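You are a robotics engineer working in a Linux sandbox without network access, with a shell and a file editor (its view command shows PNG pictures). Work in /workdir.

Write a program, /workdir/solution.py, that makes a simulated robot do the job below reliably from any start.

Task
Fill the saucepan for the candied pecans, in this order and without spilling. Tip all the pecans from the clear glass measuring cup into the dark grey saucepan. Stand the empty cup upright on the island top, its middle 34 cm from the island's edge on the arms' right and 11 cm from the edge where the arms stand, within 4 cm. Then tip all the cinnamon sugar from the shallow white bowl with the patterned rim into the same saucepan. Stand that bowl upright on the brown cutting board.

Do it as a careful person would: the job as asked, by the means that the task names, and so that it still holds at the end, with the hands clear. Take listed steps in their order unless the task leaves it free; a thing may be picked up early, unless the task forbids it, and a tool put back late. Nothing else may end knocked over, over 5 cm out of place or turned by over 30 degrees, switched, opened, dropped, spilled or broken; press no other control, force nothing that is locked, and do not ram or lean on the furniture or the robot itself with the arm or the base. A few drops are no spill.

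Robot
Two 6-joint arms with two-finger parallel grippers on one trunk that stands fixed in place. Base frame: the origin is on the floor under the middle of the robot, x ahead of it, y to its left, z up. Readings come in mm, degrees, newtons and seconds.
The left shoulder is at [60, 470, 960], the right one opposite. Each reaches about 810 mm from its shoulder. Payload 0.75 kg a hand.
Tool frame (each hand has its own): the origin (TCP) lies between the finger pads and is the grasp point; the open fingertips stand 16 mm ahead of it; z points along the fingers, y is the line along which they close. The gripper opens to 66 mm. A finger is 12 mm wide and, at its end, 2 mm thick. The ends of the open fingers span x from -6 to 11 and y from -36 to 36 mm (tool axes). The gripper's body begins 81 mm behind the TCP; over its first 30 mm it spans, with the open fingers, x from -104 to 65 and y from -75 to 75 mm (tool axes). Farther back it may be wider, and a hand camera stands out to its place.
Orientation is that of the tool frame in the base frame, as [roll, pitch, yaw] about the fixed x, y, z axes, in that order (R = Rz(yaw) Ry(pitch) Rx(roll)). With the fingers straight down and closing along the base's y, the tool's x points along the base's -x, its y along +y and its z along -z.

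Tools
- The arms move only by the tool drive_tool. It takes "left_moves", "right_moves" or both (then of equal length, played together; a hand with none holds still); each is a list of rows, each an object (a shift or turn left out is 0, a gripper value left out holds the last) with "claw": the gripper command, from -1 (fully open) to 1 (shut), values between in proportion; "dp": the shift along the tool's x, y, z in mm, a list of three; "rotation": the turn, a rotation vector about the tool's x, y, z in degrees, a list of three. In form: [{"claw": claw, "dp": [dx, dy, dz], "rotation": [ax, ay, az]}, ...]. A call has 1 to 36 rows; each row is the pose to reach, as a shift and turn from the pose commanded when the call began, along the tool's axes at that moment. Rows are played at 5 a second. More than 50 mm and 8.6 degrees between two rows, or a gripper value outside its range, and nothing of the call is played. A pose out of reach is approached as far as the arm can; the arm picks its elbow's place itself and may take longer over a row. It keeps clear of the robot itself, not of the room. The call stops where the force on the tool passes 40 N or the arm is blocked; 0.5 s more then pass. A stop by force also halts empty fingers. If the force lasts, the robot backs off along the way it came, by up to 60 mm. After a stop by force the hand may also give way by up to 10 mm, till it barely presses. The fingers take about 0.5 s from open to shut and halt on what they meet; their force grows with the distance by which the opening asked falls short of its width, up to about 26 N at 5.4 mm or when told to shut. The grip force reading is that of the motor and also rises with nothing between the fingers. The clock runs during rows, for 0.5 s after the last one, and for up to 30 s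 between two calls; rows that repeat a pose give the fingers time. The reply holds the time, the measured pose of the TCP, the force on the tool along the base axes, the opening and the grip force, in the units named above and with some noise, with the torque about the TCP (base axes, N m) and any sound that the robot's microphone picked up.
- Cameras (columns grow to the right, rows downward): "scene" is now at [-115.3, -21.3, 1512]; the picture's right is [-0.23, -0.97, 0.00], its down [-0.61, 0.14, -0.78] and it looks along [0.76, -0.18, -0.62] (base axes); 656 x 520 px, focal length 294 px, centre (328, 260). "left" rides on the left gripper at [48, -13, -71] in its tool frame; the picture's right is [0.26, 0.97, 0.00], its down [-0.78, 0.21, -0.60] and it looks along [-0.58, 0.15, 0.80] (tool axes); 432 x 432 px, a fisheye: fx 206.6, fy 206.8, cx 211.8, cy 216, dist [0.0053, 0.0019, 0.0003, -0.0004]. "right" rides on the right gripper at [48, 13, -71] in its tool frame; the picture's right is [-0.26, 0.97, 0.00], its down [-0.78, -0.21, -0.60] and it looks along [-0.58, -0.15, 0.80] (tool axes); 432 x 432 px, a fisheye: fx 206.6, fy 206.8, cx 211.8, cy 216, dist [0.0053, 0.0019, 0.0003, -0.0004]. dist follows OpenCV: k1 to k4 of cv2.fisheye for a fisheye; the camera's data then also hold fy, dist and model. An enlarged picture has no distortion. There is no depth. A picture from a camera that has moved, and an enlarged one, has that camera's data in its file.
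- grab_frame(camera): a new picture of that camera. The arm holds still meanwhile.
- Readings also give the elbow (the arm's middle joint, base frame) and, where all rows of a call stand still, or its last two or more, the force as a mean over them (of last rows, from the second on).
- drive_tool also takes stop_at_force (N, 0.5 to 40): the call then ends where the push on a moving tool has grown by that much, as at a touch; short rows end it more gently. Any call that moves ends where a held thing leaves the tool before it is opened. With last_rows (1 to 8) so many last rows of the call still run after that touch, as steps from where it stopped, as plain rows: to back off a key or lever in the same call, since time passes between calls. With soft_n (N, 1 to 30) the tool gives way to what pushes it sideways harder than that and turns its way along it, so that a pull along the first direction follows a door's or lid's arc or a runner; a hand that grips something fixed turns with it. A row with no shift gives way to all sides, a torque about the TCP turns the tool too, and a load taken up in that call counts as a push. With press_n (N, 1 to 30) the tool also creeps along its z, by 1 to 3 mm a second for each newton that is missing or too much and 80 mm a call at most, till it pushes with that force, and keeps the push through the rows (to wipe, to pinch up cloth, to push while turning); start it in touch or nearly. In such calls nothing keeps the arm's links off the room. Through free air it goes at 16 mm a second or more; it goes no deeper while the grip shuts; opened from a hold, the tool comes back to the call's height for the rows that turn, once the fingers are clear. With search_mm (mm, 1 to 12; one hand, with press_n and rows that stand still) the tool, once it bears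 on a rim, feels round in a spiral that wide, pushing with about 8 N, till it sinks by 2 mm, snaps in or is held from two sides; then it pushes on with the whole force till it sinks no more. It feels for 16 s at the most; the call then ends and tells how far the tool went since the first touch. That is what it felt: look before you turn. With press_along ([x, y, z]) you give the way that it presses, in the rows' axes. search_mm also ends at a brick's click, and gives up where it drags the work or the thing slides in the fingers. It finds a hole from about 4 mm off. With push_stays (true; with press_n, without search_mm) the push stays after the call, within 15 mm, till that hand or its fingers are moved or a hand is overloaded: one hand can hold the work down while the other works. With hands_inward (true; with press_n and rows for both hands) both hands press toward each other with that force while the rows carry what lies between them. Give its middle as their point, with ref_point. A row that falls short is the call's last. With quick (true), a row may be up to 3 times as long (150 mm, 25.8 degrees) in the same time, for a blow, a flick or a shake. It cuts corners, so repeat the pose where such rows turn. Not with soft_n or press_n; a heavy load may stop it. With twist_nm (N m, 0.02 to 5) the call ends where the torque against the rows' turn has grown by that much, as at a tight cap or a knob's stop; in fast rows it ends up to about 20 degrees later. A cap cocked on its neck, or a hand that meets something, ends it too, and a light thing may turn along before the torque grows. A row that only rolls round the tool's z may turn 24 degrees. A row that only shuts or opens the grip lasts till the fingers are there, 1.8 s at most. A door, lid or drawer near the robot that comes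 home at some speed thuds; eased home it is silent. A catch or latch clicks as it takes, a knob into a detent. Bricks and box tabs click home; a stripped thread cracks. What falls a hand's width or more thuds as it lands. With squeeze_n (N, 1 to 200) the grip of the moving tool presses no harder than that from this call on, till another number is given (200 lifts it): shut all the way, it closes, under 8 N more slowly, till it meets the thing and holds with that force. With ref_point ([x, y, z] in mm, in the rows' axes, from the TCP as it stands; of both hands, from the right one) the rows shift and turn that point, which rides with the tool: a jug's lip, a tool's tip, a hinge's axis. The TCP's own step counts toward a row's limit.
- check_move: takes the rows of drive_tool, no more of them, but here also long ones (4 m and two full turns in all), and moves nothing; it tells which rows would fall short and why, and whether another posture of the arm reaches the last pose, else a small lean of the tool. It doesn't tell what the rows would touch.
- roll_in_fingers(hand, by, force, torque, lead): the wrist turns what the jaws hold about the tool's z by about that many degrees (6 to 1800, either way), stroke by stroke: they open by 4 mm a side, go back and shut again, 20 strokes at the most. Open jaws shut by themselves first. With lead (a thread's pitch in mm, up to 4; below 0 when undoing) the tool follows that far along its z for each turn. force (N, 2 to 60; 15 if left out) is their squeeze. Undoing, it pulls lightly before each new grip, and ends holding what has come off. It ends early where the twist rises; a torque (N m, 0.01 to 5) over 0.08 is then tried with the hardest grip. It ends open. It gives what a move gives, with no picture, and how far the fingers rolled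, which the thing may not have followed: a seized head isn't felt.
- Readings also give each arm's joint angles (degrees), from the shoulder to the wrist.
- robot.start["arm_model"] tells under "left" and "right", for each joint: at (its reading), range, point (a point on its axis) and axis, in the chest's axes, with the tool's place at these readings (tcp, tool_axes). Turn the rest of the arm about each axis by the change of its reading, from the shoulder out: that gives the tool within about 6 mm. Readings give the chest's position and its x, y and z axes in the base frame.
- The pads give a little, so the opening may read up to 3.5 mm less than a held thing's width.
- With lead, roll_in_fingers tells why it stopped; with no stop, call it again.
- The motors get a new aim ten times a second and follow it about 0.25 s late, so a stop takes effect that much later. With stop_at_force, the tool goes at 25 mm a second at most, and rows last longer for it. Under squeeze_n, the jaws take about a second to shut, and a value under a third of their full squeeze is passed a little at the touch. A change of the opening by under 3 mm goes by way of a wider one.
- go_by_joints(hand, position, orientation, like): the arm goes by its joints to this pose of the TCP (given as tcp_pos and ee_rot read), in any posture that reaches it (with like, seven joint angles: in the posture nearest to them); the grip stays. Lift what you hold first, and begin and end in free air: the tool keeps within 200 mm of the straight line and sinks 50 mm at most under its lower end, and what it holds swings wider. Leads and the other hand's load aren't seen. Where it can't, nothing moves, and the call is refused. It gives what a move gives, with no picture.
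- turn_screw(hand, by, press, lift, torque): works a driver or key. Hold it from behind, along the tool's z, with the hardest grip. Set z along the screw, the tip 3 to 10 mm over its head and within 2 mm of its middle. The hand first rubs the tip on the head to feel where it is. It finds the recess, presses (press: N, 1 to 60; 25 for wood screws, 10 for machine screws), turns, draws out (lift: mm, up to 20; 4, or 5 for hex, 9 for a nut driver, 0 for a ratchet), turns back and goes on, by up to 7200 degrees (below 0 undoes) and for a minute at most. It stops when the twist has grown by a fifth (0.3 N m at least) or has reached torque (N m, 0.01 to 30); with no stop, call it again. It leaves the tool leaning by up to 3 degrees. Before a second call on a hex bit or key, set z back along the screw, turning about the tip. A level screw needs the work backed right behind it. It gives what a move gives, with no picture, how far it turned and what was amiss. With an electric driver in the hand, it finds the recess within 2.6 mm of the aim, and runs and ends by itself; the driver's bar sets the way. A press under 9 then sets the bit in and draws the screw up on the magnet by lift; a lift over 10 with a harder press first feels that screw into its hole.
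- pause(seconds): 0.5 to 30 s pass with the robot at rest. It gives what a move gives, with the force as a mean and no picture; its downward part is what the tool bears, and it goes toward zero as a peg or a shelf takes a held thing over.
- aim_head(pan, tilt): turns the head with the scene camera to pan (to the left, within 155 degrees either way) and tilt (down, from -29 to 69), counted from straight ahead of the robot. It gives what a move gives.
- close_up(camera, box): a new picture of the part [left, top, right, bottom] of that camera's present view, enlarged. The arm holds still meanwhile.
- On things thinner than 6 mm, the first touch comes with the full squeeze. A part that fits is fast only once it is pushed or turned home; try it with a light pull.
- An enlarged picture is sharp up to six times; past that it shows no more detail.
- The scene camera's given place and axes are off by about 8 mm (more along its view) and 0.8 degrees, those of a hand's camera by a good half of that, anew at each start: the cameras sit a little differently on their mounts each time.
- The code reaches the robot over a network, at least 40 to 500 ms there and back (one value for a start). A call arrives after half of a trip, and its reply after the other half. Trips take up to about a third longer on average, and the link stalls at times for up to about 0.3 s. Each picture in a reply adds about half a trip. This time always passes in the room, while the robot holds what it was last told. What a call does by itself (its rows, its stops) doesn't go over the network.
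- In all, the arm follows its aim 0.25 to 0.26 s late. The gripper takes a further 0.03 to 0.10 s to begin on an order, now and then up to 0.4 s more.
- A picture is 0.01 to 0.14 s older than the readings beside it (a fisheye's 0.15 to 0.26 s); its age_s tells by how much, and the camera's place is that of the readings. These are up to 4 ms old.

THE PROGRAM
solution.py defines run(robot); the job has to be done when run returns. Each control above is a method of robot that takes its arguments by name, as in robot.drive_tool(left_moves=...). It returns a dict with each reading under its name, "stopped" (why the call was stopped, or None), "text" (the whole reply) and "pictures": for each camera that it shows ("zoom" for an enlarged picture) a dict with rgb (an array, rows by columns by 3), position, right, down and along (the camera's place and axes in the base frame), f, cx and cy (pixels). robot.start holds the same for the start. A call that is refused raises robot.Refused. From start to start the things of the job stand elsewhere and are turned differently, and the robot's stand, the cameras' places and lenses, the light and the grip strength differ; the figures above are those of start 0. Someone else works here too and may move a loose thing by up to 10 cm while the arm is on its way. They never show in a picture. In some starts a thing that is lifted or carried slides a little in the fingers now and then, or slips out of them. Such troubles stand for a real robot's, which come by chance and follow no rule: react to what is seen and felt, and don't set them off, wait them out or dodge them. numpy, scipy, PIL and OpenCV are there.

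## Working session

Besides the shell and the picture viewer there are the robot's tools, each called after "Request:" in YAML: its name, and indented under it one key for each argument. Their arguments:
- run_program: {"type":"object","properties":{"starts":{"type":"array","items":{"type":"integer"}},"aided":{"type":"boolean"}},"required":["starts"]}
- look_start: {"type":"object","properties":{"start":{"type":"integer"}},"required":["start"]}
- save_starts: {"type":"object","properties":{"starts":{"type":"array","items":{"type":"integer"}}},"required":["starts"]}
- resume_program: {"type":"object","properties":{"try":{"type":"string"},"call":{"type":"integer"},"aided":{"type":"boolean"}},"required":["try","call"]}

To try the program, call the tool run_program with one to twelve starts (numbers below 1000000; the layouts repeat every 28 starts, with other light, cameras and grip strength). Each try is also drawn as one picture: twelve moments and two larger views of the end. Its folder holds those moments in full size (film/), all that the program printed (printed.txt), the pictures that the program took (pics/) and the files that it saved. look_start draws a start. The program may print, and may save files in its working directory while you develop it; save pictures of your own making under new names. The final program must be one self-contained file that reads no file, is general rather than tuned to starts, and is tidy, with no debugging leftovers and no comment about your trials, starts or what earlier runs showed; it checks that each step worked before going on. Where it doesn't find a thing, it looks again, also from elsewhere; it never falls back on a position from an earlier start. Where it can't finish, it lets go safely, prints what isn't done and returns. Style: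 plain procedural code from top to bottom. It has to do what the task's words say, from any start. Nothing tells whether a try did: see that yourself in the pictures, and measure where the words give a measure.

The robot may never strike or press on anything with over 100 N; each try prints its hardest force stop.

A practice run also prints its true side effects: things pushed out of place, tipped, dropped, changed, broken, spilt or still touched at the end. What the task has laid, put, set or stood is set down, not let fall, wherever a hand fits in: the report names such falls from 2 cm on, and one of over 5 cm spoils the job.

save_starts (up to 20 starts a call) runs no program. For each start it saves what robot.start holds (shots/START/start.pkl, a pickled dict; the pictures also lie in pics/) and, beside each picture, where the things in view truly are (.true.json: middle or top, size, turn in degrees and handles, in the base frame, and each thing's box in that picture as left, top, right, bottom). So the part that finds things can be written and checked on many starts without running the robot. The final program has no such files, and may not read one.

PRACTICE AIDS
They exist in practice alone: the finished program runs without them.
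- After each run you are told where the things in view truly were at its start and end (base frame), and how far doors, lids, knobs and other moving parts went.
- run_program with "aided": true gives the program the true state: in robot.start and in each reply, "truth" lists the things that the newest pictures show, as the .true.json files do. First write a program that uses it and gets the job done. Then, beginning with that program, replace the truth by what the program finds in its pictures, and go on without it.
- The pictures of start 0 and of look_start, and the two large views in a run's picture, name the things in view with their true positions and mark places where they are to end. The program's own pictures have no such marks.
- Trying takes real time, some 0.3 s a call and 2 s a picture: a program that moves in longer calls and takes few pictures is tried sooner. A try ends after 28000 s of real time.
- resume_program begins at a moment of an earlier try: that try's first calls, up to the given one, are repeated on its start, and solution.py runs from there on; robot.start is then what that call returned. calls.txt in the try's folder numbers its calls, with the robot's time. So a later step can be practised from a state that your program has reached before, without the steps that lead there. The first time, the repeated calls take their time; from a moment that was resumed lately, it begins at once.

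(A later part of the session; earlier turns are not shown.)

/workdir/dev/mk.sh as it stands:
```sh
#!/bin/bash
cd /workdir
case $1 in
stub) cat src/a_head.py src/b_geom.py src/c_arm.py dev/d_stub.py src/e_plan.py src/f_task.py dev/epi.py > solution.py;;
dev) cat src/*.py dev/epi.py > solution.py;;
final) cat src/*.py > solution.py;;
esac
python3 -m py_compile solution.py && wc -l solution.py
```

```bash
cd /workdir; cat src/d1_match.py src/d2_look.py; cat dev/epi.py
```

```text
# ---------------------------------------------------------------- matching models to pictures

def project(cam, points):
    d = np.asarray(points, float) - cam['position']
    x, y, z = d @ cam['right'], d @ cam['down'], d @ cam['along']
    if cam.get('model') == 'fisheye':
        r = np.hypot(x, y) + 1e-9
        a = np.arctan2(r, z)
        s = a * np.polyval([*cam['dist'][::-1], 1.0], a * a) / r
    else:
        s = 1.0 / np.maximum(z, 1.0)
    return np.stack([cam['cx'] + cam['f'] * s * x, cam['cy'] + cam.get('fy', cam['f']) * s * y], -1)


def pixels_per_mm(cam, place):
    return cam['f'] / np.linalg.norm(place - cam['position'])


def sample(cam, image, points):
    """The image's values at rows of points in space; 0 outside the picture."""
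    return cv2.remap(image.astype(np.float32), project(cam, points).astype(np.float32), None, cv2.INTER_LINEAR)


def blurred(image, pixels):
    return cv2.GaussianBlur(image.astype(np.float32), (0, 0), max(pixels, 0.6))


def disc(pixels):
    return cv2.getStructuringElement(cv2.MORPH_ELLIPSE, (2 * int(pixels / 2) + 3,) * 2)


def ramp(values, low, high):
    return np.clip((values - low) / (high - low), 0.0, 1.0)


def tones(cam):
    """Logarithms of red, green and blue: their contrasts don't depend on exposure or colour cast."""
    return np.moveaxis(np.log(blurred(cam['rgb'], 0.8) + 25.0), 2, 0)


def tones_on_stone(cam):
    """The tones against those of the picture's light quarter, which is mostly the island top."""
    red, green, blue = tones(cam)
    light = blue >= np.percentile(blue, 75)
    return [tone - np.median(tone[light]) for tone in (red, green, blue)]


def pale_stone(cam, _scale):
    red, green, _ = tones_on_stone(cam)
    return ramp(green, -0.6, -0.2) * ramp(green - red, -0.2, -0.08)


def brown_wood(cam, _scale):
    red, green, _ = tones_on_stone(cam)
    return ramp(red - green, 0.1, 0.22)


def dark_grey(cam, _scale):
    red, green, _ = tones_on_stone(cam)
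    return ramp(red, -0.55, -0.85) * ramp(red - green, 0.2, 0.1)


def glass_edges(cam, scale):
    """Narrow bands that are a little greener than what lies on either side."""
    red, green, _ = tones(cam)
    tint = green - red
    tint = np.clip(tint - np.median(tint[green >= np.percentile(green, 60)]), -0.06, None)
    return ramp(cv2.morphologyEx(tint, cv2.MORPH_TOPHAT, disc(11.0 * scale)), 0.015, 0.07) * ramp(tint, 0.33, 0.22)


def china_pattern(cam, scale):
    """Fine dark marks, not brown, on white."""
    red, green, blue = tones(cam)
    ground = cv2.morphologyEx(blue, cv2.MORPH_CLOSE, disc(9.0 * scale))
    white = np.percentile(ground, 97)
    tint = green - red - np.median((green - red)[blue > white - 0.2])
    greyish = ramp(tint, -0.09, -0.04) * ramp(tint, 0.25, 0.17)
    return ramp(ground - blue, 0.03, 0.22) * ramp(ground - white, -0.65, -0.4) * greyish


def template(*groups):
    """Points and weights from groups of (points, weight of the whole group)."""
    return np.vstack([p for p, _ in groups]), np.concatenate([np.full(len(p), w / len(p)) for p, w in groups])


def polyline(corners, count):
    corners = np.array([(x, y, 0.0) for x, y in corners])
    return np.vstack([np.linspace(a, b, count, endpoint=False) for a, b in zip(corners, corners[1:])])


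def corner_template():
    """The island top's front right corner: x along the right edge, y along the front edge."""
    return template((polyline([(450, 18), (9, 18), (9, 560)], 40), 1.0),
                    (polyline([(450, -10), (-19, -10), (-19, 560)], 40), -1.0))


def board_template():
    border = np.array([(1, 1), (1, -1), (-1, -1), (-1, 1), (1, 1)])
    return template((polyline(border * (BOARD_HALF - 8.0), 16), 1.0), (polyline(border * (BOARD_HALF + 8.0), 16), -1.0))


def pan_template():
    """The silhouette from the robot's side: the far half of the rim and the near half of the base."""
    return template(*[(np.vstack([arc(PAN_RADIUS + d, 0.0, -95, 95, 32), arc(86.0 + d, -82.0, 105, 255, 24)]), weight)
                      for d, weight in ((-6, 0.8), (6, -0.8), (-22, 0.2), (22, -0.2))])


def cup_template():
    bearings = np.arange(0.0, 360.0, 5.0)
    radii = np.minimum(55.0 / np.cos(np.radians(np.clip(np.abs(bearings - 180.0) - 35.0, None, 0.0))), 65.0)
    handle = [(66, 0, -11), (74, 0, -11), (82, 0, -13), (89, 0, -19), (93, 0, -28), (95, 0, -40), (96, 0, -52)]
    return template((radii[:, None] * heading(bearings) - 2.5 * UP, 0.9), (np.array(handle, float), 0.1))


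def bowl_template():
    return template((circle(72.7, -2.0, 48), 0.6), (circle(67.3, -9.0, 48), 0.4),
                    (circle(76.4, 0.0, 48), -0.6), (circle(82.0, 0.0, 24), -0.2), (circle(47.0, -33.0, 24), -0.2))


def held_cup_template(bearing):
    """The stretches of rim and base that the hand's camera sees beside a pinch at that bearing."""
    stretches = [(55.5, -2.5, -15, 75, 0.6), (55.5, 2.0, 10, 75, -0.25), (55.0, -7.0, 10, 75, -0.25),
                 (41.0, -89.0, 5, 95, 0.4), (46.0, -97.0, 5, 95, -0.3)]
    return template(*[(arc(r, z, bearing + a, bearing + b, 24), weight) for r, z, a, b, weight in stretches])


def held_bowl_template(cam, V, bearing):
    """The bowl's own pattern, as this picture shows it beside a pinch at that bearing."""
    wall = [(75, -0.5), (72, -3), (69, -6.5), (66, -10), (63, -14), (59, -19), (54, -25)]
    points = np.vstack([arc(r, z, bearing + 10, bearing + 250, 70) for r, z in wall])
    scale = pixels_per_mm(cam, V[:3, 3])
    values = sample(cam, blurred(china_pattern(cam, scale), 0.8 * scale), carried(V, points)[None])[0]
    weights = values - values.mean()
    return points, weights / max(weights @ values, 1.0)


def match(cam, evidence, model, guess, spread, pivot=None):
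    """The pose near guess at which the model's points gather the most evidence, and how much that is.

    spread bounds the shifts along and the turns about the axes of pivot, which is the guess itself by default.
    """
    pivot = guess if pivot is None else pivot
    points, weights = carried(np.linalg.inv(pivot) @ guess, model[0]), model[1]
    scale = pixels_per_mm(cam, guess[:3, 3])
    image = evidence(cam, scale)
    spread, rng = np.array(spread, float), np.random.default_rng(0)

    def motions(trials):
        tilts = Rotation.from_rotvec(trials[:, 3:] * spread[3:] * [1, 1, 0], degrees=True)
        spins = Rotation.from_rotvec(trials[:, 3:] * spread[3:] * [0, 0, 1], degrees=True)
        return pivot[:3, :3] @ (tilts * spins).as_matrix(), carried(pivot, trials[:, :3] * spread[:3])

    def merit(trials, view):
        R, p = motions(trials)
        gathered = sample(cam, view, points @ R.transpose(0, 2, 1) + p[:, None]) @ weights
        return gathered * (1.0 - 0.02 * (trials ** 2).sum(axis=1)) - (np.abs(trials).max(axis=1) > 1.0)

    trials = rng.uniform(-1, 1, (1500000 // len(points), 6)) * (spread > 0)
    for mm, keep in ((4.0, 200), (2.0, 90), (0.8, 48)):
        view, trials[-1] = blurred(image, mm * scale), 0.0
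        merits = merit(trials, view)
        order = np.argsort(-merits)[:keep]
        trials, merits = trials[order], merits[order]
        for _ in range(40):
            a, b = rng.integers(keep, size=(2, keep))
            leader = np.argsort(-merits)[rng.integers(keep // 6, size=keep)]
            pull = (trials[leader] - trials + trials[a] - trials[b]) * (rng.random((keep, 6)) < 0.8)
            jitter = rng.normal(size=trials.shape) * (spread > 0) * mm / np.maximum(spread, 4.0)
            bred = trials + rng.random((keep, 1)) * (pull + 0.3 * jitter)
            bred_merits = merit(bred, view)
            better = bred_merits > merits
            trials[better], merits[better] = bred[better], bred_merits[better]
    R, p = motions(trials[[merits.argmax()]])
    return pose(R[0], p[0]) @ np.linalg.inv(pivot) @ guess, float(merits.max())


# ---------------------------------------------------------------- looking

# For each thing: its evidence and template, the least score that counts as finding it with the head's and with a
# hand's camera, the half width of the view that is searched, the search's spread, and the places searched round.
LOOKS = {
    'measuring cup': (glass_edges, cup_template(), 0.55, 0.55, 200.0, [170, 130, 25, 0, 0, 180],
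                      [(x, y, CUP['rim_z']) for x in (480, 680) for y in (-220, -60, -400)]),
    'bowl': (china_pattern, bowl_template(), 0.3, 0.24, 200.0, [170, 130, 25, 0, 0, 0],
             [(x, y, BOWL['rim_z']) for x in (540, 400) for y in (220, 60, 400)]),
    'saucepan': (dark_grey, pan_template(), 0.45, 0.45, 280.0, [190, 190, 0, 0, 0, 0],
                 [(490, y, PAN_RIM_Z) for y in (0, 250, -250)]),
    'cutting board': (brown_wood, board_template(), 0.25, 0.25, None, [250, 400, 0, 0, 0, 90], [(550, 0, BOARD_Z)]),
    "island's corner": (pale_stone, corner_template(), 0.6, 0.6, None, [150, 250, 0, 0, 0, 20],
                        [(350, -520, COUNTER_Z)]),
}


def head_picture(bot, place=None, half=None):
    """The head camera's picture; with half, enlarged to that far either side of the place."""
    if half is None:
        cam = bot['wide'] = bot['robot'].grab_frame(camera='scene')['pictures']['scene']
    else:
        wide = bot['wide']
        size = np.array(wide['rgb'].shape[1::-1])
        reach = np.minimum(half * wide['f'] / abs((place - wide['position']) @ wide['along']) * size / size[0], size / 2)
        middle = np.clip(project(wide, place - bot['offset']), reach, size - reach)
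        box = np.r_[middle - reach, middle + reach].astype(int).tolist()
        cam = bot['robot'].close_up(camera='scene', box=box)['pictures']['zoom']
    return {**cam, 'position': cam['position'] + bot['offset']}


def aim_head(bot, view):
    if view != bot['view']:
        bot['now'], bot['view'] = bot['robot'].aim_head(pan=view[0], tilt=view[1]), view
        head_picture(bot)


def hand_picture(bot, arm):
    cam = bot['robot'].grab_frame(camera=arm['hand'])['pictures'][arm['hand']]
    return {**cam, 'position': cam['position'] + here(bot, arm)[:3, :3] @ arm['mount']}


def mount_error(start, hand):
    """How far the hand's camera is from its given place, in the tool's axes, judged by the open fingertips."""
    cam, T = start['pictures'][hand], tool_pose(start, hand)
    red, half = blurred(cam['rgb'][..., 0], 0.7), start[hand + '_gripper_width'] / 2
    pixels = np.dstack(np.indices(red.shape)[::-1])
    tips, seen = np.array([(7.5, -half, 16.0), (7.5, half, 16.0)]), []
    for side, point in zip((-1, 1), tips):
        tip, root = project(cam, carried(T, [point, (0.0, side * (half + 12.0), -10.0)]))
        near = np.linalg.norm(pixels - tip, axis=-1) < 38
        dark = np.percentile(red[np.linalg.norm(pixels - root, axis=-1) < 30], 20)
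        finger = np.uint8(near & (red < np.sqrt(dark * np.percentile(red[near], 70))))
        count, labels, stats, _ = cv2.connectedComponentsWithStats(cv2.morphologyEx(finger, cv2.MORPH_OPEN, np.ones((2, 2))))
        if count < 2:
            return np.zeros(3)
        finger = pixels[labels == 1 + stats[1:, cv2.CC_STAT_AREA].argmax()]
        seen.append(finger[(finger @ (tip - root)).argmax()])
    fit = least_squares(lambda shift: (project(cam, carried(T, tips - shift)) - seen).ravel(), np.zeros(3))
    return fit.x if np.linalg.norm(fit.fun) < 3.5 and np.linalg.norm(fit.x) < 18.0 else np.zeros(3)


def match_thing(cam, name, guess, spread):
    """A named thing's pose and score. The bowl, which can lean on things, may do so if it matches much better then."""
    V, score = match(cam, *LOOKS[name][:2], guess, spread)
    if name == BOWL['name']:
        leaning, leaning_score = match(cam, *LOOKS[name][:2], guess, [*spread[:2], 35, 45, 45, 0])
        if leaning_score > score + 0.1:
            return leaning, leaning_score
    return V, score


def find(bot, arm, name):
    """The thing's pose: sought with the head from one view after another, and then with the hand if that is free."""
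    least, _, half, spread, places = LOOKS[name][2:]
    places = np.array(places, float)
    for view, place in itertools.product(HEAD_VIEWS, places):
        aim_head(bot, view)
        V, score = match_thing(head_picture(bot, place, half), name, pose(np.eye(3), place), spread)
        if score > least:
            return V
    for place in places if arm['hold'] is None else []:
        lookout = pose(turn(UP, azimuth(place - arm['shoulder'])) @ turn(Y, -25.0) @ arm['home'][:3, :3], place)
        move(bot, arm, [within_reach(arm, shifted(lookout, (LOOKOUT_Z - place[2]) * UP))], tries=3, mm=35, deg=8)
        V, score = match_thing(hand_picture(bot, arm), name, pose(np.eye(3), place), spread)
        if score > least:
            return V
    raise Setback(f'the {name} is nowhere to be seen')


def see_vessel(bot, arm, vessel, V, shift):
    """The vessel's pose as the hand's camera has it, if it is within shift of V."""
    spread = [shift, shift, 22, 8, 8, 20 if vessel is CUP else 0]
    seen, score = match_thing(hand_picture(bot, arm), vessel['name'], V, spread)
    return seen if score > LOOKS[vessel['name']][3] else None


def align_cameras(bot, vessel, V):
    """Shift the head's camera, and the landmark that it has seen, so that it agrees with the hand's on the vessel."""
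    evidence, model, least = LOOKS[vessel['name']][:3]
    upright = pose(turn(UP, azimuth(V[:3, 0])), [*V[:2, 3], vessel['rim_z']])
    cam = head_picture(bot, upright[:3, 3], 150.0)
    seen, score = match(cam, evidence, model, upright, [45, 45, 40, 0, 0, 15])
    if score > least:
        shift, ray = upright[:3, 3] - seen[:3, 3], bot['landmark'][:3, 3] - cam['position']
        bot['offset'] = bot['offset'] + shift
        bot['landmark'] = shifted(bot['landmark'], shift - ray * shift[2] / ray[2])


def pan_has_moved(bot, pan):
    """Whether the pan, which the hand may half hide, matches much better somewhere else."""
    cam = head_picture(bot, pan, 250.0)
    near, far = (match(cam, dark_grey, pan_template(), pose(np.eye(3), pan), [by, by, 0, 0, 0, 0])[1] for by in (12, 130))
    return far > near + 0.17


def measure_grip(bot, arm):
    """Update the tool's pose in the held vessel's frame from the hand's camera. Tells whether that saw it clearly."""
    hold, cam, T = arm['hold'], hand_picture(bot, arm), here(bot, arm)
    vessel, bearing = hold['vessel'], hold['bearing']
    evidence, V = LOOKS[vessel['name']][0], held_pose(bot, arm)
    down, along = inward(vessel, bearing), heading(bearing - 90.0)
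    wall = pose(np.c_[along, np.cross(down, along), down], hold['grip'][:3, 3])
    if hold['model'] is None and vessel is BOWL:
        V = match(cam, evidence, bowl_template(), V, [0, 8, 0, 8, 20, 8], V @ wall)[0]
        hold['model'] = held_bowl_template(cam, V, bearing)
    elif hold['model'] is None:
        hold['model'] = held_cup_template(bearing)
    V, score = match(cam, evidence, hold['model'], V, vessel['play'], V @ wall)
    if score > 0.35:
        hold['grip'] = np.linalg.inv(V) @ T
    return score > 0.35


def is_empty(bot, arm):
    """Whether the held vessel's floor shows no dark patch on the side of the lip."""
    cam, bearing, height = hand_picture(bot, arm), arm['hold']['bearing'], arm['hold']['vessel']['height']
    floor = np.vstack([arc(r, 9.0 - height, bearing + 30.0, bearing + 200.0, 2 * r) for r in range(3, 28, 3)])
    green = sample(cam, cv2.medianBlur(cam['rgb'][..., 1].copy(), 7), carried(held_pose(bot, arm), floor)[None])
    return np.mean(green < 0.55 * np.percentile(cam['rgb'][..., 1], 90)) < 0.06




import pickle as _pk, sys as _sys, traceback as _tb
SEEN={}
LOG=[]
class _Rec:
    def __init__(s,r): s._r=r; s.start=r.start; s.Refused=r.Refused; s.n=0; s._note('start',{},r.start,[])
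    def _note(s,name,k,rep,stack):
        for t in rep.get('truth',[]) or []:
            if 'centre' in t: SEEN[t['name']]=t
        d={a:b for a,b in rep.items() if a not in('pictures','text','arm_model')}
        d.update(n=s.n,call=name,stack=stack,args={a:(b if 'moves' not in a else len(b)) for a,b in k.items()},pics=list(rep.get('pictures',{}) or {}),text=rep['text'][:0] if not rep.get('stopped') and 'sound' not in rep['text'] and 'out of reach' not in rep['text'] else rep['text'][:1500])
        f=_sys._getframe(1)
        while f:
            if 'arm' in f.f_locals and isinstance(f.f_locals['arm'],dict):
                a=f.f_locals['arm']; d['arm']={x:(dict(a[x],vessel=a[x]['vessel']['name'],model=None) if x=='hold' and a[x] else a[x]) for x in('hand','aim','sag','goal','hold')}; break
            f=f.f_back
        LOG.append(d)
    def __getattr__(s,name):
        def f(**k):
            rep=getattr(s._r,name)(**k); s.n+=1
            s._note(name,k,rep,[x.name for x in _tb.extract_stack()[:-1] if x.filename==__file__][2:])
            if name=='pause': s.close_up(camera='scene',box=[228,130,428,290])
            return rep
        return f
_match=match
def match(cam,evidence,model,guess,spread,pivot=None):
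    V,sc=_match(cam,evidence,model,guess,spread,pivot)
    st=[x.name for x in _tb.extract_stack()[:-1] if x.filename==__file__][3:]
    LOG[-1].setdefault('fits',[]).append(dict(V=V,score=sc,guess=guess,evidence=evidence.__name__,stack=st,model=model,position=cam['position']))
    return V,sc
_run=run
ARMS={}
_da=describe_arm
def describe_arm(start,hand):
    ARMS[hand]=_da(start,hand); return ARMS[hand]
def _inspect(robot):
    bot={'robot':robot,'now':robot.pause(seconds=0.5)}
    pan=np.array(SEEN['saucepan']['centre'][:2]+[0.])-[88.5,0,0]
    for hand,off in (('right',(50,-60,1165)),('left',(130,100,1165))):
        arm=ARMS.get(hand) or _da(robot.start,hand); p=pan+off
        R=turn(UP,azimuth(p-arm['shoulder']))@turn(Y,125.0)@turn(UP,-155.0 if hand=="right" else 155.0)
        if arm_angles(arm,pose(R,p))[5]>170 or True:
            T=within_reach(arm,pose(R,p),550.)
            e=Rotation.from_matrix(R).as_euler('xyz',degrees=True).tolist()
            try:
                robot.go_by_joints(hand=hand,position=shifted(T,-100*heading(azimuth(p-arm['shoulder']))+30*UP)[:3,3].tolist(),orientation=e)
                robot.go_by_joints(hand=hand,position=T[:3,3].tolist(),orientation=e)
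                c=robot.grab_frame(camera=hand)['pictures'][hand]; cv2.imwrite(f'inspect_{hand}.png',c['rgb'][...,::-1]); _pk.dump(c,open(f'inspect_{hand}.pkl','wb'))
                robot.go_by_joints(hand=hand,position=shifted(T,-220*heading(azimuth(p-arm['shoulder']))+30*UP)[:3,3].tolist(),orientation=e)
            except robot.Refused as x: print('inspect',hand,x)
def run(robot):
    try: _run(_Rec(robot))
    finally: _pk.dump(LOG,open('log.pkl','wb'))
    if 'saucepan' in SEEN: _inspect(robot)
```

```bash
cd /workdir; cat dev/t21.py dev/perr.py dev/data.py dev/insp.py dev/lg.py dev/lip.py
```

```text
from t20 import *
def held(s): return tool_pose(s[2],s[1]['arm']['hand'])@np.linalg.inv(s[1]['arm']['hold']['grip'])
def cases(hand='right',word='pan_has_moved'):
    out=[]
    for r in R:
        S=shots2(r); k=[i for i,s in enumerate(S) if 'pan_has_moved' in s[1]['stack'] and s[1]['arm']['hand']==hand][-1]
        s=S[k+(word!='pan_has_moved')]; c=ds.cam(s[0]); c['position']=S[k][1]['fits'][0]['position']; out.append((r,s,c))
    return out
if __name__=='__main__':
    ims=[]
    for w in ('pan_has_moved','end'):
      for r,s,c in cases(word=w)[::7]:
        V=held(s); sc=pixels_per_mm(c,V[:3,3]); m=template((circle(55.,-2.5,40),1),(circle(41.,-89,30),1))
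        u=project(c,carried(V,[0,0,-46])).astype(int); h=int(125*sc); crop=lambda im:np.pad(im,((h,h),(h,h),(0,0)))[u[1]:u[1]+2*h,u[0]:u[0]+2*h]
        ims+=[crop(draw(c,V,m)),crop(np.dstack([np.uint8(255*glass_edges(c,sc))]*3))]
    sheet(ims,4,360)
import sys,os
args=sys.argv[1:]; sys.argv=['x']
exec(open('/workdir/dev/lg.py').read().split("if __name__")[0])
rows=[]
for r in sorted([os.path.basename(p) for a in args for p in glob.glob(f'/workdir/runs/{a}_*')],key=lambda r:int(r.split('start')[1])):
    L=load(r); S={}; out=[]; on=False; pan=None
    for d in L:
        for t in d.get('truth') or []:
            if 'centre' in t: S[t['name']]=t
        for f in d.get('fits',[]):
            if f['evidence']=='dark_grey' and 'find' in f['stack']: pan=f['V'][:3,3]
        if 'pan_has_moved' in d['stack']: on=d['arm']['hand']=='right'; seq=[] if on else seq
        if on and d['call']=='drive_tool' and d['arm']['hold']:
            c=S['glass measuring cup']; tp=np.array([*S['saucepan']['centre'][:2],1006])-[88.5,0,0]; G=np.linalg.inv(d['arm']['hold']['grip'])
            Vg=d['arm']['goal']@G; Vh=tool_pose(d,'right')@G; tl=lambda V:np.degrees(np.arccos(V[2,2]))
            seq.append((np.array(c['centre'])-tp-(carried(Vg,[18.5,0,-46.5])-pan),c['tilt']-tl(Vg),np.array(c['centre'])-tp-(carried(Vh,[18.5,0,-46.5])-pan),c['tilt']-tl(Vh),c['tilt']))
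        if on and d['call']=='pause': on=False; keep=seq
    a,b=keep[0],keep[-1]; rows.append(np.r_[a[0],a[1],a[2],a[3],b[0],b[1],b[2],b[3]])
    print(r,'80: vs plan',a[0].round(),round(a[1]),'vs read',a[2].round(),round(a[3]),'| end: vs plan',b[0].round(),round(b[1]),'vs read',b[2].round(),round(b[3]),b[4])
rows=np.array(rows); print(rows.mean(0).round(1)); print(rows.std(0).round(1))
"""all pictures of aided runs with what was true"""
import sys,glob,os,pickle; sys.path.insert(0,'/workdir/dev')
import ds,numpy as np
for f in ('a_head','b_geom','c_arm','e_plan'): exec(open(f'/workdir/src/{f}.py').read())
np.set_printoptions(suppress=True,linewidth=220,precision=2)
RUNS=[os.path.basename(p) for k in('013','014','015','018','019') for p in sorted(glob.glob(f'/workdir/runs/{k}_*'))]
NM={'measuring cup':'glass measuring cup','bowl':'patterned bowl'}
def true_pose(S,v):
    t=S[NM[v['name']]]
    if v is CUP or v['name']=='measuring cup': return pose(turn(UP,t['yaw']+180),np.array([*t['centre'][:2],1008.])+18*heading(t['yaw']))
    return pose(np.eye(3),[*t['centre'][:2],t['foot_top_z'][0]+49])
def true_pan(S):
    t=S['saucepan']; return np.array([*t['centre'][:2],1006.])-88.5*heading(t['yaw'])
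_C={}
def shots(r):
    if r not in _C: _C[r]=ds.shots(r)
    return _C[r]
def pick(words,cam=None,hand=None,runs=None,no=()):
    return [s for r in runs or RUNS for s in shots(r) if all(w in s[1]['stack'] for w in words) and not any(w in s[1]['stack'] for w in no) and (cam is None or s[0].endswith(cam+'.png')) and (hand is None or s[1].get('arm',{}).get('hand')==hand)]
def name(s): return '/'.join(s[0].split('/')[-3::2])[:-4]
def sheet(ims,cols,h,out='/workdir/dev/m.png',labels=None):
    import cv2
    ims=[cv2.resize(i if i.ndim==3 else np.dstack([i]*3),(int(i.shape[1]*h/i.shape[0]),h),interpolation=cv2.INTER_AREA) for i in ims]
    w=max(i.shape[1] for i in ims); W=np.zeros((h*((len(ims)+cols-1)//cols),w*cols,3),np.uint8)
    for k,i in enumerate(ims):
        i=np.ascontiguousarray(i)
        if labels: cv2.putText(i,labels[k],(2,11),0,0.36,(0,0,0),3); cv2.putText(i,labels[k],(2,11),0,0.36,(255,255,0),1)
        W[k//cols*h:k//cols*h+h,k%cols*w:k%cols*w+i.shape[1]]=i
    cv2.imwrite(out,W[:,:,::-1])
for f in sorted(glob.glob('/workdir/src/d*.py')): exec(open(f).read())
def draw(c,V,model,base=None):
    im=np.ascontiguousarray(c['rgb'].copy() if base is None else np.dstack([np.uint8(np.clip(base,0,1)*255)]*3))
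    for u,w in zip(project(c,carried(V,model[0])),model[1]):
        if np.abs(u).max()<5000: cv2.circle(im,(int(round(u[0]*4)),int(round(u[1]*4))),5,(255,0,255) if w>0 else (0,120,255),-1,cv2.LINE_AA,2)
    return im
def tilt_of(V): return np.degrees(np.arccos(np.clip(V[2,2],-1,1)))
MO=pickle.load(open('/workdir/dev/mounts.pkl','rb'))
def hcam(s):
    c=ds.cam(s[0]); hand=s[1]['arm']['hand']; r=s[0].split('/')[-3]
    if (r,hand) in MO: c['position']=c['position']+tool_pose(s[2],hand)[:3,:3]@MO[r,hand]
    return c
"""insp.py NNN..: rectified top views of the pan's surroundings from both hands' inspection pictures"""
import sys,glob,pickle,os,numpy as np,cv2
exec(''.join(open(f'/workdir/src/{f}.py').read() for f in ('a_head','b_geom','c_arm','d1_match')))
rs=sorted([p for a in sys.argv[1:] for p in glob.glob(f'/workdir/runs/{a}_*')],key=lambda r:int(r.split('start')[1])); ims=[]
for r in rs:
    for h in ('right','left'):
        f=f'{r}/inspect_{h}.pkl'; im=np.zeros((300,300,3),np.uint8)
        if os.path.exists(f):
            c=pickle.load(open(f,'rb')); L=pickle.load(open(r+'/log.pkl','rb'))
            pan=np.array([t for t in L[0]['truth'] if t['name']=='saucepan'][0]['centre'])-[88.5,0,0]
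            g=np.linspace(230,-230,300); x,y=np.meshgrid(g+pan[0]+30,g+pan[1]+(-30 if h=='right' else 60),indexing='ij')
            im=cv2.remap(c['rgb'],project(c,np.dstack([x,y,0*x+925])).astype(np.float32),None,cv2.INTER_CUBIC)[...,::-1].copy()
        cv2.putText(im,r.split('start')[1]+h[0],(3,14),0,.5,(0,255,255),1); ims.append(im)
while len(ims)%6: ims.append(0*ims[0])
cv2.imwrite('/workdir/dev/m.png',np.vstack([np.hstack(ims[i:i+6]) for i in range(0,len(ims),6)]))
import sys,pickle,numpy as np,glob
exec(''.join(open(f'/workdir/src/{f}.py').read() for f in ('a_head','b_geom','c_arm','e_plan')))
np.set_printoptions(suppress=True,linewidth=250)
def load(r): return pickle.load(open(f'/workdir/runs/{r}/log.pkl','rb'))
N={'right':'glass measuring cup','left':'patterned bowl'}
VS={'right':CUP,'left':BOWL}
def gripinfo(d,f,T):
    h=d['arm']['hold']; v=VS[d['arm']['hand']]; b=h['bearing']; G0=pinch(v,b); G=np.linalg.inv(f['V'])@T
    down=inward(v,b); al=heading(b-90); P=pose(np.c_[al,np.cross(down,al),down],G0[:3,3]); D=np.linalg.inv(P)@G0@np.linalg.inv(G)@P; rv=rotvec(D[:3,:3])
    return -G[2,3]/np.cos(np.radians(v['wall'])),D[1,3],*rv
if __name__=='__main__':
    L=load(sys.argv[1]); a=int(sys.argv[2]) if len(sys.argv)>2 else 0; b=int(sys.argv[3]) if len(sys.argv)>3 else 9999
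    S={}; h='right'; last=None
    for d in L:
        for t in d.get('truth') or []:
            if 'centre' in t: S[t['name']]=t
        if 'arm' in d: h=d['arm']['hand']
        if 'left_tcp_pos' in d: now=d
        if not a<=d['n']<=b: continue
        st='>'.join(x for x in d['stack'] if x not in('run','serve','play','glide','move','f','bring','hand_picture','head_picture','check_hold'))
        if d['call'] in('grab_frame','close_up'):
            s=''
            for f in d.get('fits',[]):
                V=f['V']; s+=' [%.2f %s yaw%.0f tilt%.0f]'%(f['score'],V[:3,3].round().astype(int),azimuth(V[:3,0]),np.degrees(np.arccos(np.clip(V[2,2],-1,1))))
                if 'measure_grip' in d['stack']: s+=' d%.0f y%.0f h%.0f t%.0f s%.0f'%gripinfo(d,f,tool_pose(now,h))
            print(d['n'],'   pic',d['pics'][0],st,s); continue
        t=S.get(N[h]); p=S.get('saucepan'); T=tool_pose(d,h)
        s='%d t%.0f %s p%s'%(d['n'],d['time_s'],st,T[:3,3].round().astype(int))
        if 'arm' in d: s+=' sag%s'%d['arm']['sag'][:4].round(1)
        s+=' F%s w%.1f'%(np.round(d[h+'_ft_force']).astype(int),d[h+'_gripper_width'])
        if t: s+=' V%s y%d t%d z%s'%(np.int_(t['centre']),t['yaw'],t['tilt'],np.int_(t['foot_top_z']))
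        if p and (p['centre'],p['yaw'])!=last: s+=' PAN%s y%d'%(np.int_(p['centre']),p['yaw']); last=(p['centre'],p['yaw'])
        print(s,d['stopped'] or '', 'SOUND' if 'sound' in d['text'] else '','SHORT' if 'out of reach' in d['text'] else '')
exec(''.join(open(f'/workdir/src/{f}.py').read() for f in ('a_head','b_geom','c_arm','e_plan')))
import sys
np.set_printoptions(suppress=True,linewidth=200)
for v,throws in ((BOWL,(24,8)),(CUP,(44,))):
  for sh in ((0,0),(0,-100),(50,50),(0,50),(50,-50)):
    for th in throws:
        v['throw']=th
        arm={'shoulder':np.array([60,470 if v is BOWL else -470,960.]),'links':[305.8,300,199.7]}; pan=np.array([460+sh[0],47+sh[1],1006.])
        b=-60 if v is CUP else 150
        hold={'vessel':v,'bearing':b,'grip':pinch(v,b)}
        plan=plan_pour(arm,hold,pan); s=''
        for T,t in list(zip(plan,v['tilts']))[2:]:
            V=T@np.linalg.inv(hold['grip']); rim=carried(V,circle(v['radius'],count=90)); lip=rim[rim[:,2].argmin()]
            s+=' %d:%s/%d'%(t,(lip-pan).round().astype(int),azimuth(V[:3,2]))
        print(v['name'][:4],sh,th,s,'d',max(np.linalg.norm(wrist_offset(arm,T)) for T in plan).round(),'lev',leverage(arm,hold,plan[-2]).round())
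```

```bash
cd /workdir; dev/mk.sh final; cd dev; python3 perr.py 020 021 025 030; python3 lip.py; cat t20.py | head -30
```

```text
916 solution.py
020_start0 80: vs plan [ 0.  1. -4.] -7 vs read [-2.  1.  7.] -7 | end: vs plan [ 2. -4. -0.] -8 vs read [-2. -1.  2.] -8 112
021_start1 80: vs plan [-6. -5. -2.] -1 vs read [-8. -5.  3.] -1 | end: vs plan [ 0. -8.  1.] -8 vs read [-3. -5.  1.] -7 114
021_start2 80: vs plan [ 0. -8.  1.] -1 vs read [-3. -8. 10.] -1 | end: vs plan [  7. -16.   2.] -9 vs read [  2. -14.   3.] -8 111
021_start3 80: vs plan [-4. -6. 13.] 3 vs read [-5. -6. 11.] 3 | end: vs plan [  7. -13.  11.] -4 vs read [  3. -11.   4.] -4 117
021_start4 80: vs plan [-0. -0.  0.] -10 vs read [-0. -1.  3.] -10 | end: vs plan [ 0. -3. -3.] -16 vs read [-2. -2. -6.] -16 107
021_start5 80: vs plan [ 0. -4. 12.] -5 vs read [-1. -3.  9.] -5 | end: vs plan [  9. -10.   6.] -8 vs read [ 3. -7.  4.] -7 113
021_start6 80: vs plan [ -1. -14.   1.] -2 vs read [ -5. -15.   4.] -2 | end: vs plan [ -1. -18.  -8.] -5 vs read [ -7. -16.  -8.] -5 116
021_start9 80: vs plan [ 14. -18.  19.] 4 vs read [ 13. -18.  23.] 4 | end: vs plan [ 30. -33.  13.] -1 vs read [ 26. -31.  15.] -1 118
021_start10 80: vs plan [-17.  -1.  -4.] -2 vs read [-18.   0.  -5.] -2 | end: vs plan [-16.   0. -10.] -9 vs read [-20.   2. -11.] -8 113
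020_start17 80: vs plan [-12.   2.   3.] 0 vs read [-14.   3.   6.] 0 | end: vs plan [-6. -0.  8.] -1 vs read [-10.   1.   5.] -1 118
021_start20 80: vs plan [  9. -22.  15.] 2 vs read [  8. -21.  16.] 2 | end: vs plan [ 17. -35.   8.] -6 vs read [ 14. -31.   3.] -6 117
021_start30 80: vs plan [-4.  4. 15.] 1 vs read [-5.  3. 10.] 1 | end: vs plan [ 7. -2.  8.] -5 vs read [ 3. -3.  4.] -6 113
021_start31 80: vs plan [-1.  4. 12.] 3 vs read [-3.  4. 14.] 3 | end: vs plan [11. -1. 12.] 3 vs read [ 6. -0. 13.] 3 120
025_start31 80: vs plan [-2.  4. 11.] 3 vs read [-3.  4. 13.] 3 | end: vs plan [ 9. -2.  7.] 3 vs read [ 5. -1. 11.] 4 119
021_start45 80: vs plan [-10.  -1.   3.] -2 vs read [-13.   1.   6.] -2 | end: vs plan [-5. -4.  9.] -3 vs read [-9. -2.  5.] -2 118
025_start48 80: vs plan [  5. -17.  20.] 4 vs read [  3. -18.  19.] 4 | end: vs plan [ 15. -30.  17.] -4 vs read [ 12. -28.   9.] -4 118
030_start60 80: vs plan [-2. -1.  6.] -3 vs read [-2. -2.  3.] -3 | end: vs plan [ 7. -4. -2.] -10 vs read [ 3. -4. -2.] -10 112
030_start63 80: vs plan [-2. -1. -1.] -3 vs read [-7. -1. 10.] -3 | end: vs plan [11. -6.  3.] -8 vs read [ 4. -6. 12.] -8 114
030_start64 80: vs plan [ 5. -3.  3.] 3 vs read [ 4. -3. 10.] 3 | end: vs plan [14. -9.  7.] -3 vs read [10. -8.  6.] -3 119
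030_start66 80: vs plan [-19.   8.  -4.] -1 vs read [-21.   8.  -4.] -1 | end: vs plan [-21.  11.  -7.] -3 vs read [-23.  11.  -7.] -2 116
030_start67 80: vs plan [  9. -10.   2.] 2 vs read [  6. -11.  14.] 3 | end: vs plan [ 18. -19.   7.] -6 vs read [ 14. -17.   8.] -5 115
030_start68 80: vs plan [-18.  12.  -2.] 0 vs read [-18.  12.  -1.] 0 | end: vs plan [-15.  11.  -4.] -6 vs read [-18.  12.  -5.] -6 113
030_start69 80: vs plan [ 4. -4. -0.] 0 vs read [ 2. -4.  2.] 0 | end: vs plan [ 8. -7. -1.] -6 vs read [ 4. -6. -3.] -6 114
030_start70 80: vs plan [-10.  -1.  -1.] 0 vs read [-12.  -1.   5.] 0 | end: vs plan [-3. -6. -2.] -5 vs read [-7. -4.  2.] -5 114
030_start71 80: vs plan [-0. -7.  9.] -1 vs read [-1. -6.  7.] -1 | end: vs plan [  4. -11.   1.] -4 vs read [ -0. -10.   1.] -3 118
030_start73 80: vs plan [-10.  -7.   8.] -4 vs read [-11.  -7.   4.] -4 | end: vs plan [-7. -8.  2.] -6 vs read [-10.  -7.   1.] -5 115
030_start74 80: vs plan [-4.  1.  4.] -6 vs read [-5.  0.  5.] -5 | end: vs plan [-1. -0.  6.] -7 vs read [-4. -1.  4.] -6 117
030_start76 80: vs plan [  8. -19.  17.] 3 vs read [  7. -19.  18.] 3 | end: vs plan [ 17. -31.  15.] 0 vs read [ 13. -29.  10.] 0 121
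[-2.4 -4.   5.6 -0.7 -4.  -4.1  7.9 -0.6  4.2 -9.3  3.6 -5.1  0.2 -7.8  3.  -4.8]
[ 8.1  8.1  7.4  3.4  8.1  8.1  6.5  3.4 11.1 11.5  6.9  3.8 10.9 11.   6.4  3.8]
bowl (0, 0) 24  54:[ 8 23 28]/-108 70:[14 19 29]/-125 85:[18 16 29]/-138 100:[21 12 29]/-147 115:[22 10 28]/-151 d 532.0 lev 1191.0
bowl (0, 0) 8  54:[ 4  7 28]/-118 70:[ 6  6 29]/-135 85:[ 7  4 29]/-148 100:[ 8  2 29]/-157 115:[ 8  1 28]/-161 d 524.0 lev 1127.0
bowl (0, -100) 24  54:[ 6 34 28]/-134 70:[15 20 29]/-151 85:[23  6 29]/-164 100:[24  2 29]/-173 115:[24  0 28]/-177 d 556.0 lev 1347.0
bowl (0, -100) 8  54:[-3 18 28]/-144 70:[ 7  3 29]/-161 85:[ 8  0 29]/-174 100:[ 8 -2 29]/176 115:[ 8 -2 28]/172 d 556.0 lev 1300.0
bowl (50, 50) 24  54:[ 5 24 28]/-101 70:[12 21 29]/-118 85:[16 18 29]/-131 100:[19 14 29]/-140 115:[20 13 28]/-144 d 534.0 lev 1199.0
bowl (50, 50) 8  54:[ 3  8 28]/-111 70:[ 5  6 29]/-128 85:[ 7  4 29]/-141 100:[ 8  3 29]/-150 115:[ 8  2 28]/-154 d 526.0 lev 1134.0
bowl (0, 50) 24  54:[ 2 24 28]/-95 70:[ 9 22 29]/-112 85:[14 19 29]/-124 100:[17 16 29]/-133 115:[19 15 28]/-138 d 521.0 lev 1150.0
bowl (0, 50) 8  54:[ 2  8 28]/-105 70:[ 4  7 29]/-122 85:[ 6  5 29]/-134 100:[ 7  4 29]/-143 115:[ 7  3 28]/-148 d 513.0 lev 1081.0
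bowl (50, -50) 24  54:[ 5 30 28]/-128 70:[17 17 29]/-145 85:[23  8 29]/-158 100:[24  4 29]/-167 115:[24  2 28]/-171 d 556.0 lev 1329.0
bowl (50, -50) 8  54:[-6 21 28]/-128 70:[ 4  8 29]/-145 85:[ 8  2 29]/-158 100:[ 8  1 29]/-167 115:[ 8  0 28]/-171 d 556.0 lev 1307.0
meas (0, 0) 44  80:[-30  32  38]/-53 90:[-25  36  31]/-57 100:[-22  38  27]/-62 110:[-17  41  25]/-67 122:[-15  41  42]/-69 d 555.0 lev 1616.0
meas (0, -100) 44  80:[-35  27  28]/-39 90:[-32  30  26]/-43 100:[-31  32  26]/-48 110:[-26  36  25]/-53 122:[-25  36  42]/-55 d 525.0 lev 1434.0
meas (50, 50) 44  80:[-41  14  28]/-64 90:[-33  22  25]/-67 100:[-28  28  25]/-70 110:[-20  35  27]/-73 122:[-17  38  64]/-74 d 556.0 lev 1788.0
meas (0, 50) 44  80:[-41  19  28]/-50 90:[-34  26  26]/-54 100:[-29  31  26]/-59 110:[-20  38  27]/-65 122:[-17  40  42]/-66 d 556.0 lev 1742.0
meas (50, -50) 44  80:[-26  35  37]/-59 90:[-21  38  30]/-63 100:[-18  40  27]/-68 110:[-12  42  25]/-74 122:[-11  43  42]/-75 d 550.0 lev 1599.0
from data import *
R=[os.path.basename(p) for k in('020','021','025','030') for p in sorted(glob.glob(f'/workdir/runs/{k}_*'))]
def shots2(r):
    """(file, log entry, last reading, truth so far, pan estimate) of every picture"""
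    L=pickle.load(open(f'/workdir/runs/{r}/log.pkl','rb')); P=sorted(glob.glob(f'/workdir/runs/{r}/pics/*.png')); out=[]; S={}; pan=None
    by={k:[p for p in P if p.endswith(k+'.png') and not os.path.basename(p).startswith('000')] for k in('left','right','scene','zoom')}
    for d in L:
        for t in d.get('truth') or []:
            if 'centre' in t: S[t['name']]=t
        if 'left_tcp_pos' in d: now=d
        for f in d.get('fits',[]):
            if f['evidence']=='dark_grey' and 'find' in f['stack']: pan=f['V'][:3,3]
        if d['call'] in('grab_frame','close_up'): out.append((by[d['pics'][0]].pop(0),d,now,dict(S),pan))
    return out
def hc(s):
    c=ds.cam(s[0]); c['position']=s[1]['fits'][0]['position']; return c
if __name__=='__main__':
    ims=[]
    for r in ['030_start60','030_start66','030_start76']:
        for s in shots2(r):
            if 'tip_out' in s[1]['stack'] and 'measure_grip' in s[1]['stack']:
                c=hc(s); ims.append(draw(c,pose(np.eye(3),s[4]),(circle(91.,count=48),np.ones(48))))
    sheet(ims,4,432)
```

Request:
run_program:
  starts: [101,103]

```text
start 101: the program ran to its end; ended at 203 s after 104 calls; force stops 0; side effects: none; picture: runs/032_start101/film.png
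truly, at the start (base frame, mm): glass measuring cup middle [484.0, -129.0, 961.0], turned -75.0 degrees; saucepan middle [548.0, 97.0, 988.0], turned 0.0 degrees; island top middle [940.0, 477.0, 898.0], turned 90.0 degrees; patterned bowl middle [536.0, 299.0, 946.0], turned -169.0 degrees
truly, at the end (base frame, mm): glass measuring cup middle [410.0, -117.0, 961.0], turned -80.0 degrees; saucepan middle [548.0, 97.0, 988.0], turned 0.0 degrees; island top middle [940.0, 477.0, 898.0], turned 90.0 degrees; patterned bowl middle [533.0, 284.0, 946.0], turned -180.0 degrees
truly, parts that move: island top drawer slides from 0 (shut) to 390 (open) mm: 0 at the start, 0 to 0 on the way, 0 at the end
Done.

start 103: the program ran to its end; ended at 163 s after 104 calls; force stops 0; side effects: none; picture: runs/032_start103/film.png
truly, at the start (base frame, mm): glass measuring cup middle [484.0, -279.0, 961.0], turned -75.0 degrees; saucepan middle [548.0, -53.0, 988.0], turned 0.0 degrees; island top middle [940.0, 327.0, 898.0], turned 90.0 degrees; patterned bowl middle [556.0, 156.0, 946.0], turned -10.0 degrees; small green bowl middle [656.0, -363.0, 949.0], turned 90.0 degrees; sugar spoon middle [656.0, -335.0, 962.0], turned -88.0 degrees
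truly, at the end (base frame, mm): glass measuring cup middle [399.0, -273.0, 961.0], turned -75.0 degrees; saucepan middle [548.0, -53.0, 988.0], turned 0.0 degrees; island top middle [940.0, 327.0, 898.0], turned 90.0 degrees; patterned bowl middle [555.0, 135.0, 946.0], turned -12.0 degrees; small green bowl middle [656.0, -363.0, 949.0], turned 90.0 degrees; sugar spoon middle [656.0, -335.0, 962.0], turned -88.0 degrees
truly, parts that move: island top drawer slides from 0 (shut) to 390 (open) mm: 0 at the start, 0 to 0 on the way, 0 at the end
Done.
```

```bash
cd /workdir; cat dev/ds.py; ls runs/030_start70/pics | head -80
```

```text
import sys,glob,os,pickle,json,numpy as np,cv2
sys.path.insert(0,'/workdir/dev')
def cam(p):
    c=json.load(open(p.replace('.png','.json')))
    for k in('position','right','down','along'): c[k]=np.array(c[k],float)
    c['rgb']=cv2.imread(p)[:,:,::-1].copy(); return c
def shots(run):
    """[(png, log entry, last full reading, truth by name)]"""
    L=pickle.load(open(f'/workdir/runs/{run}/log.pkl','rb'))
    P=[p for p in sorted(glob.glob(f'/workdir/runs/{run}/pics/*.png')) if not os.path.basename(p).startswith('000')]
    out=[]; S={}; now=None; i=0
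    for d in L:
        for t in d.get('truth') or []:
            if 'centre' in t: S[t['name']]=t
        if 'left_tcp_pos' in d: now=d
        if d['call'] in('grab_frame','close_up') and i<len(P):
            out.append((P[i],d,now,dict(S))); i+=1
    return out
def pick(run,*words,cam=None):
    return [s for s in shots(run) if all(w in s[1]['stack'] for w in words) and (cam is None or s[0].endswith(cam+'.png'))]
if __name__=='__main__':
    print(' '.join(s[0] for s in pick(sys.argv[1],*sys.argv[3:],cam=sys.argv[2] if sys.argv[2]!='-' else None)))
000_left.json
000_left.png
000_right.json
000_right.png
000_scene.json
000_scene.png
002_scene.json
002_scene.png
003_scene.json
003_scene.png
004_zoom.json
004_zoom.png
006_right.json
006_right.png
007_zoom.json
007_zoom.png
010_right.json
010_right.png
016_right.json
016_right.png
018_right.json
018_right.png
020_right.json
020_right.png
023_right.json
023_right.png
025_right.json
025_right.png
026_zoom.json
026_zoom.png
029_right.json
029_right.png
031_right.json
031_right.png
032_zoom.json
032_zoom.png
039_zoom.json
039_zoom.png
047_right.json
047_right.png
049_right.json
049_right.png
066_scene.json
066_scene.png
067_zoom.json
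067_zoom.png
068_scene.json
068_scene.png
069_zoom.json
069_zoom.png
071_left.json
071_left.png
074_left.json
074_left.png
080_left.json
080_left.png
082_left.json
082_left.png
084_left.json
084_left.png
087_left.json
087_left.png
089_left.json
089_left.png
090_zoom.json
090_zoom.png
093_left.json
093_left.png
095_left.json
095_left.png
096_zoom.json
096_zoom.png
105_zoom.json
105_zoom.png
112_left.json
112_left.png
113_left.json
113_left.png
128_scene.json
128_scene.png
```

```bash
cd /workdir/dev; python3 t21.py
```

```text
(no output)
```

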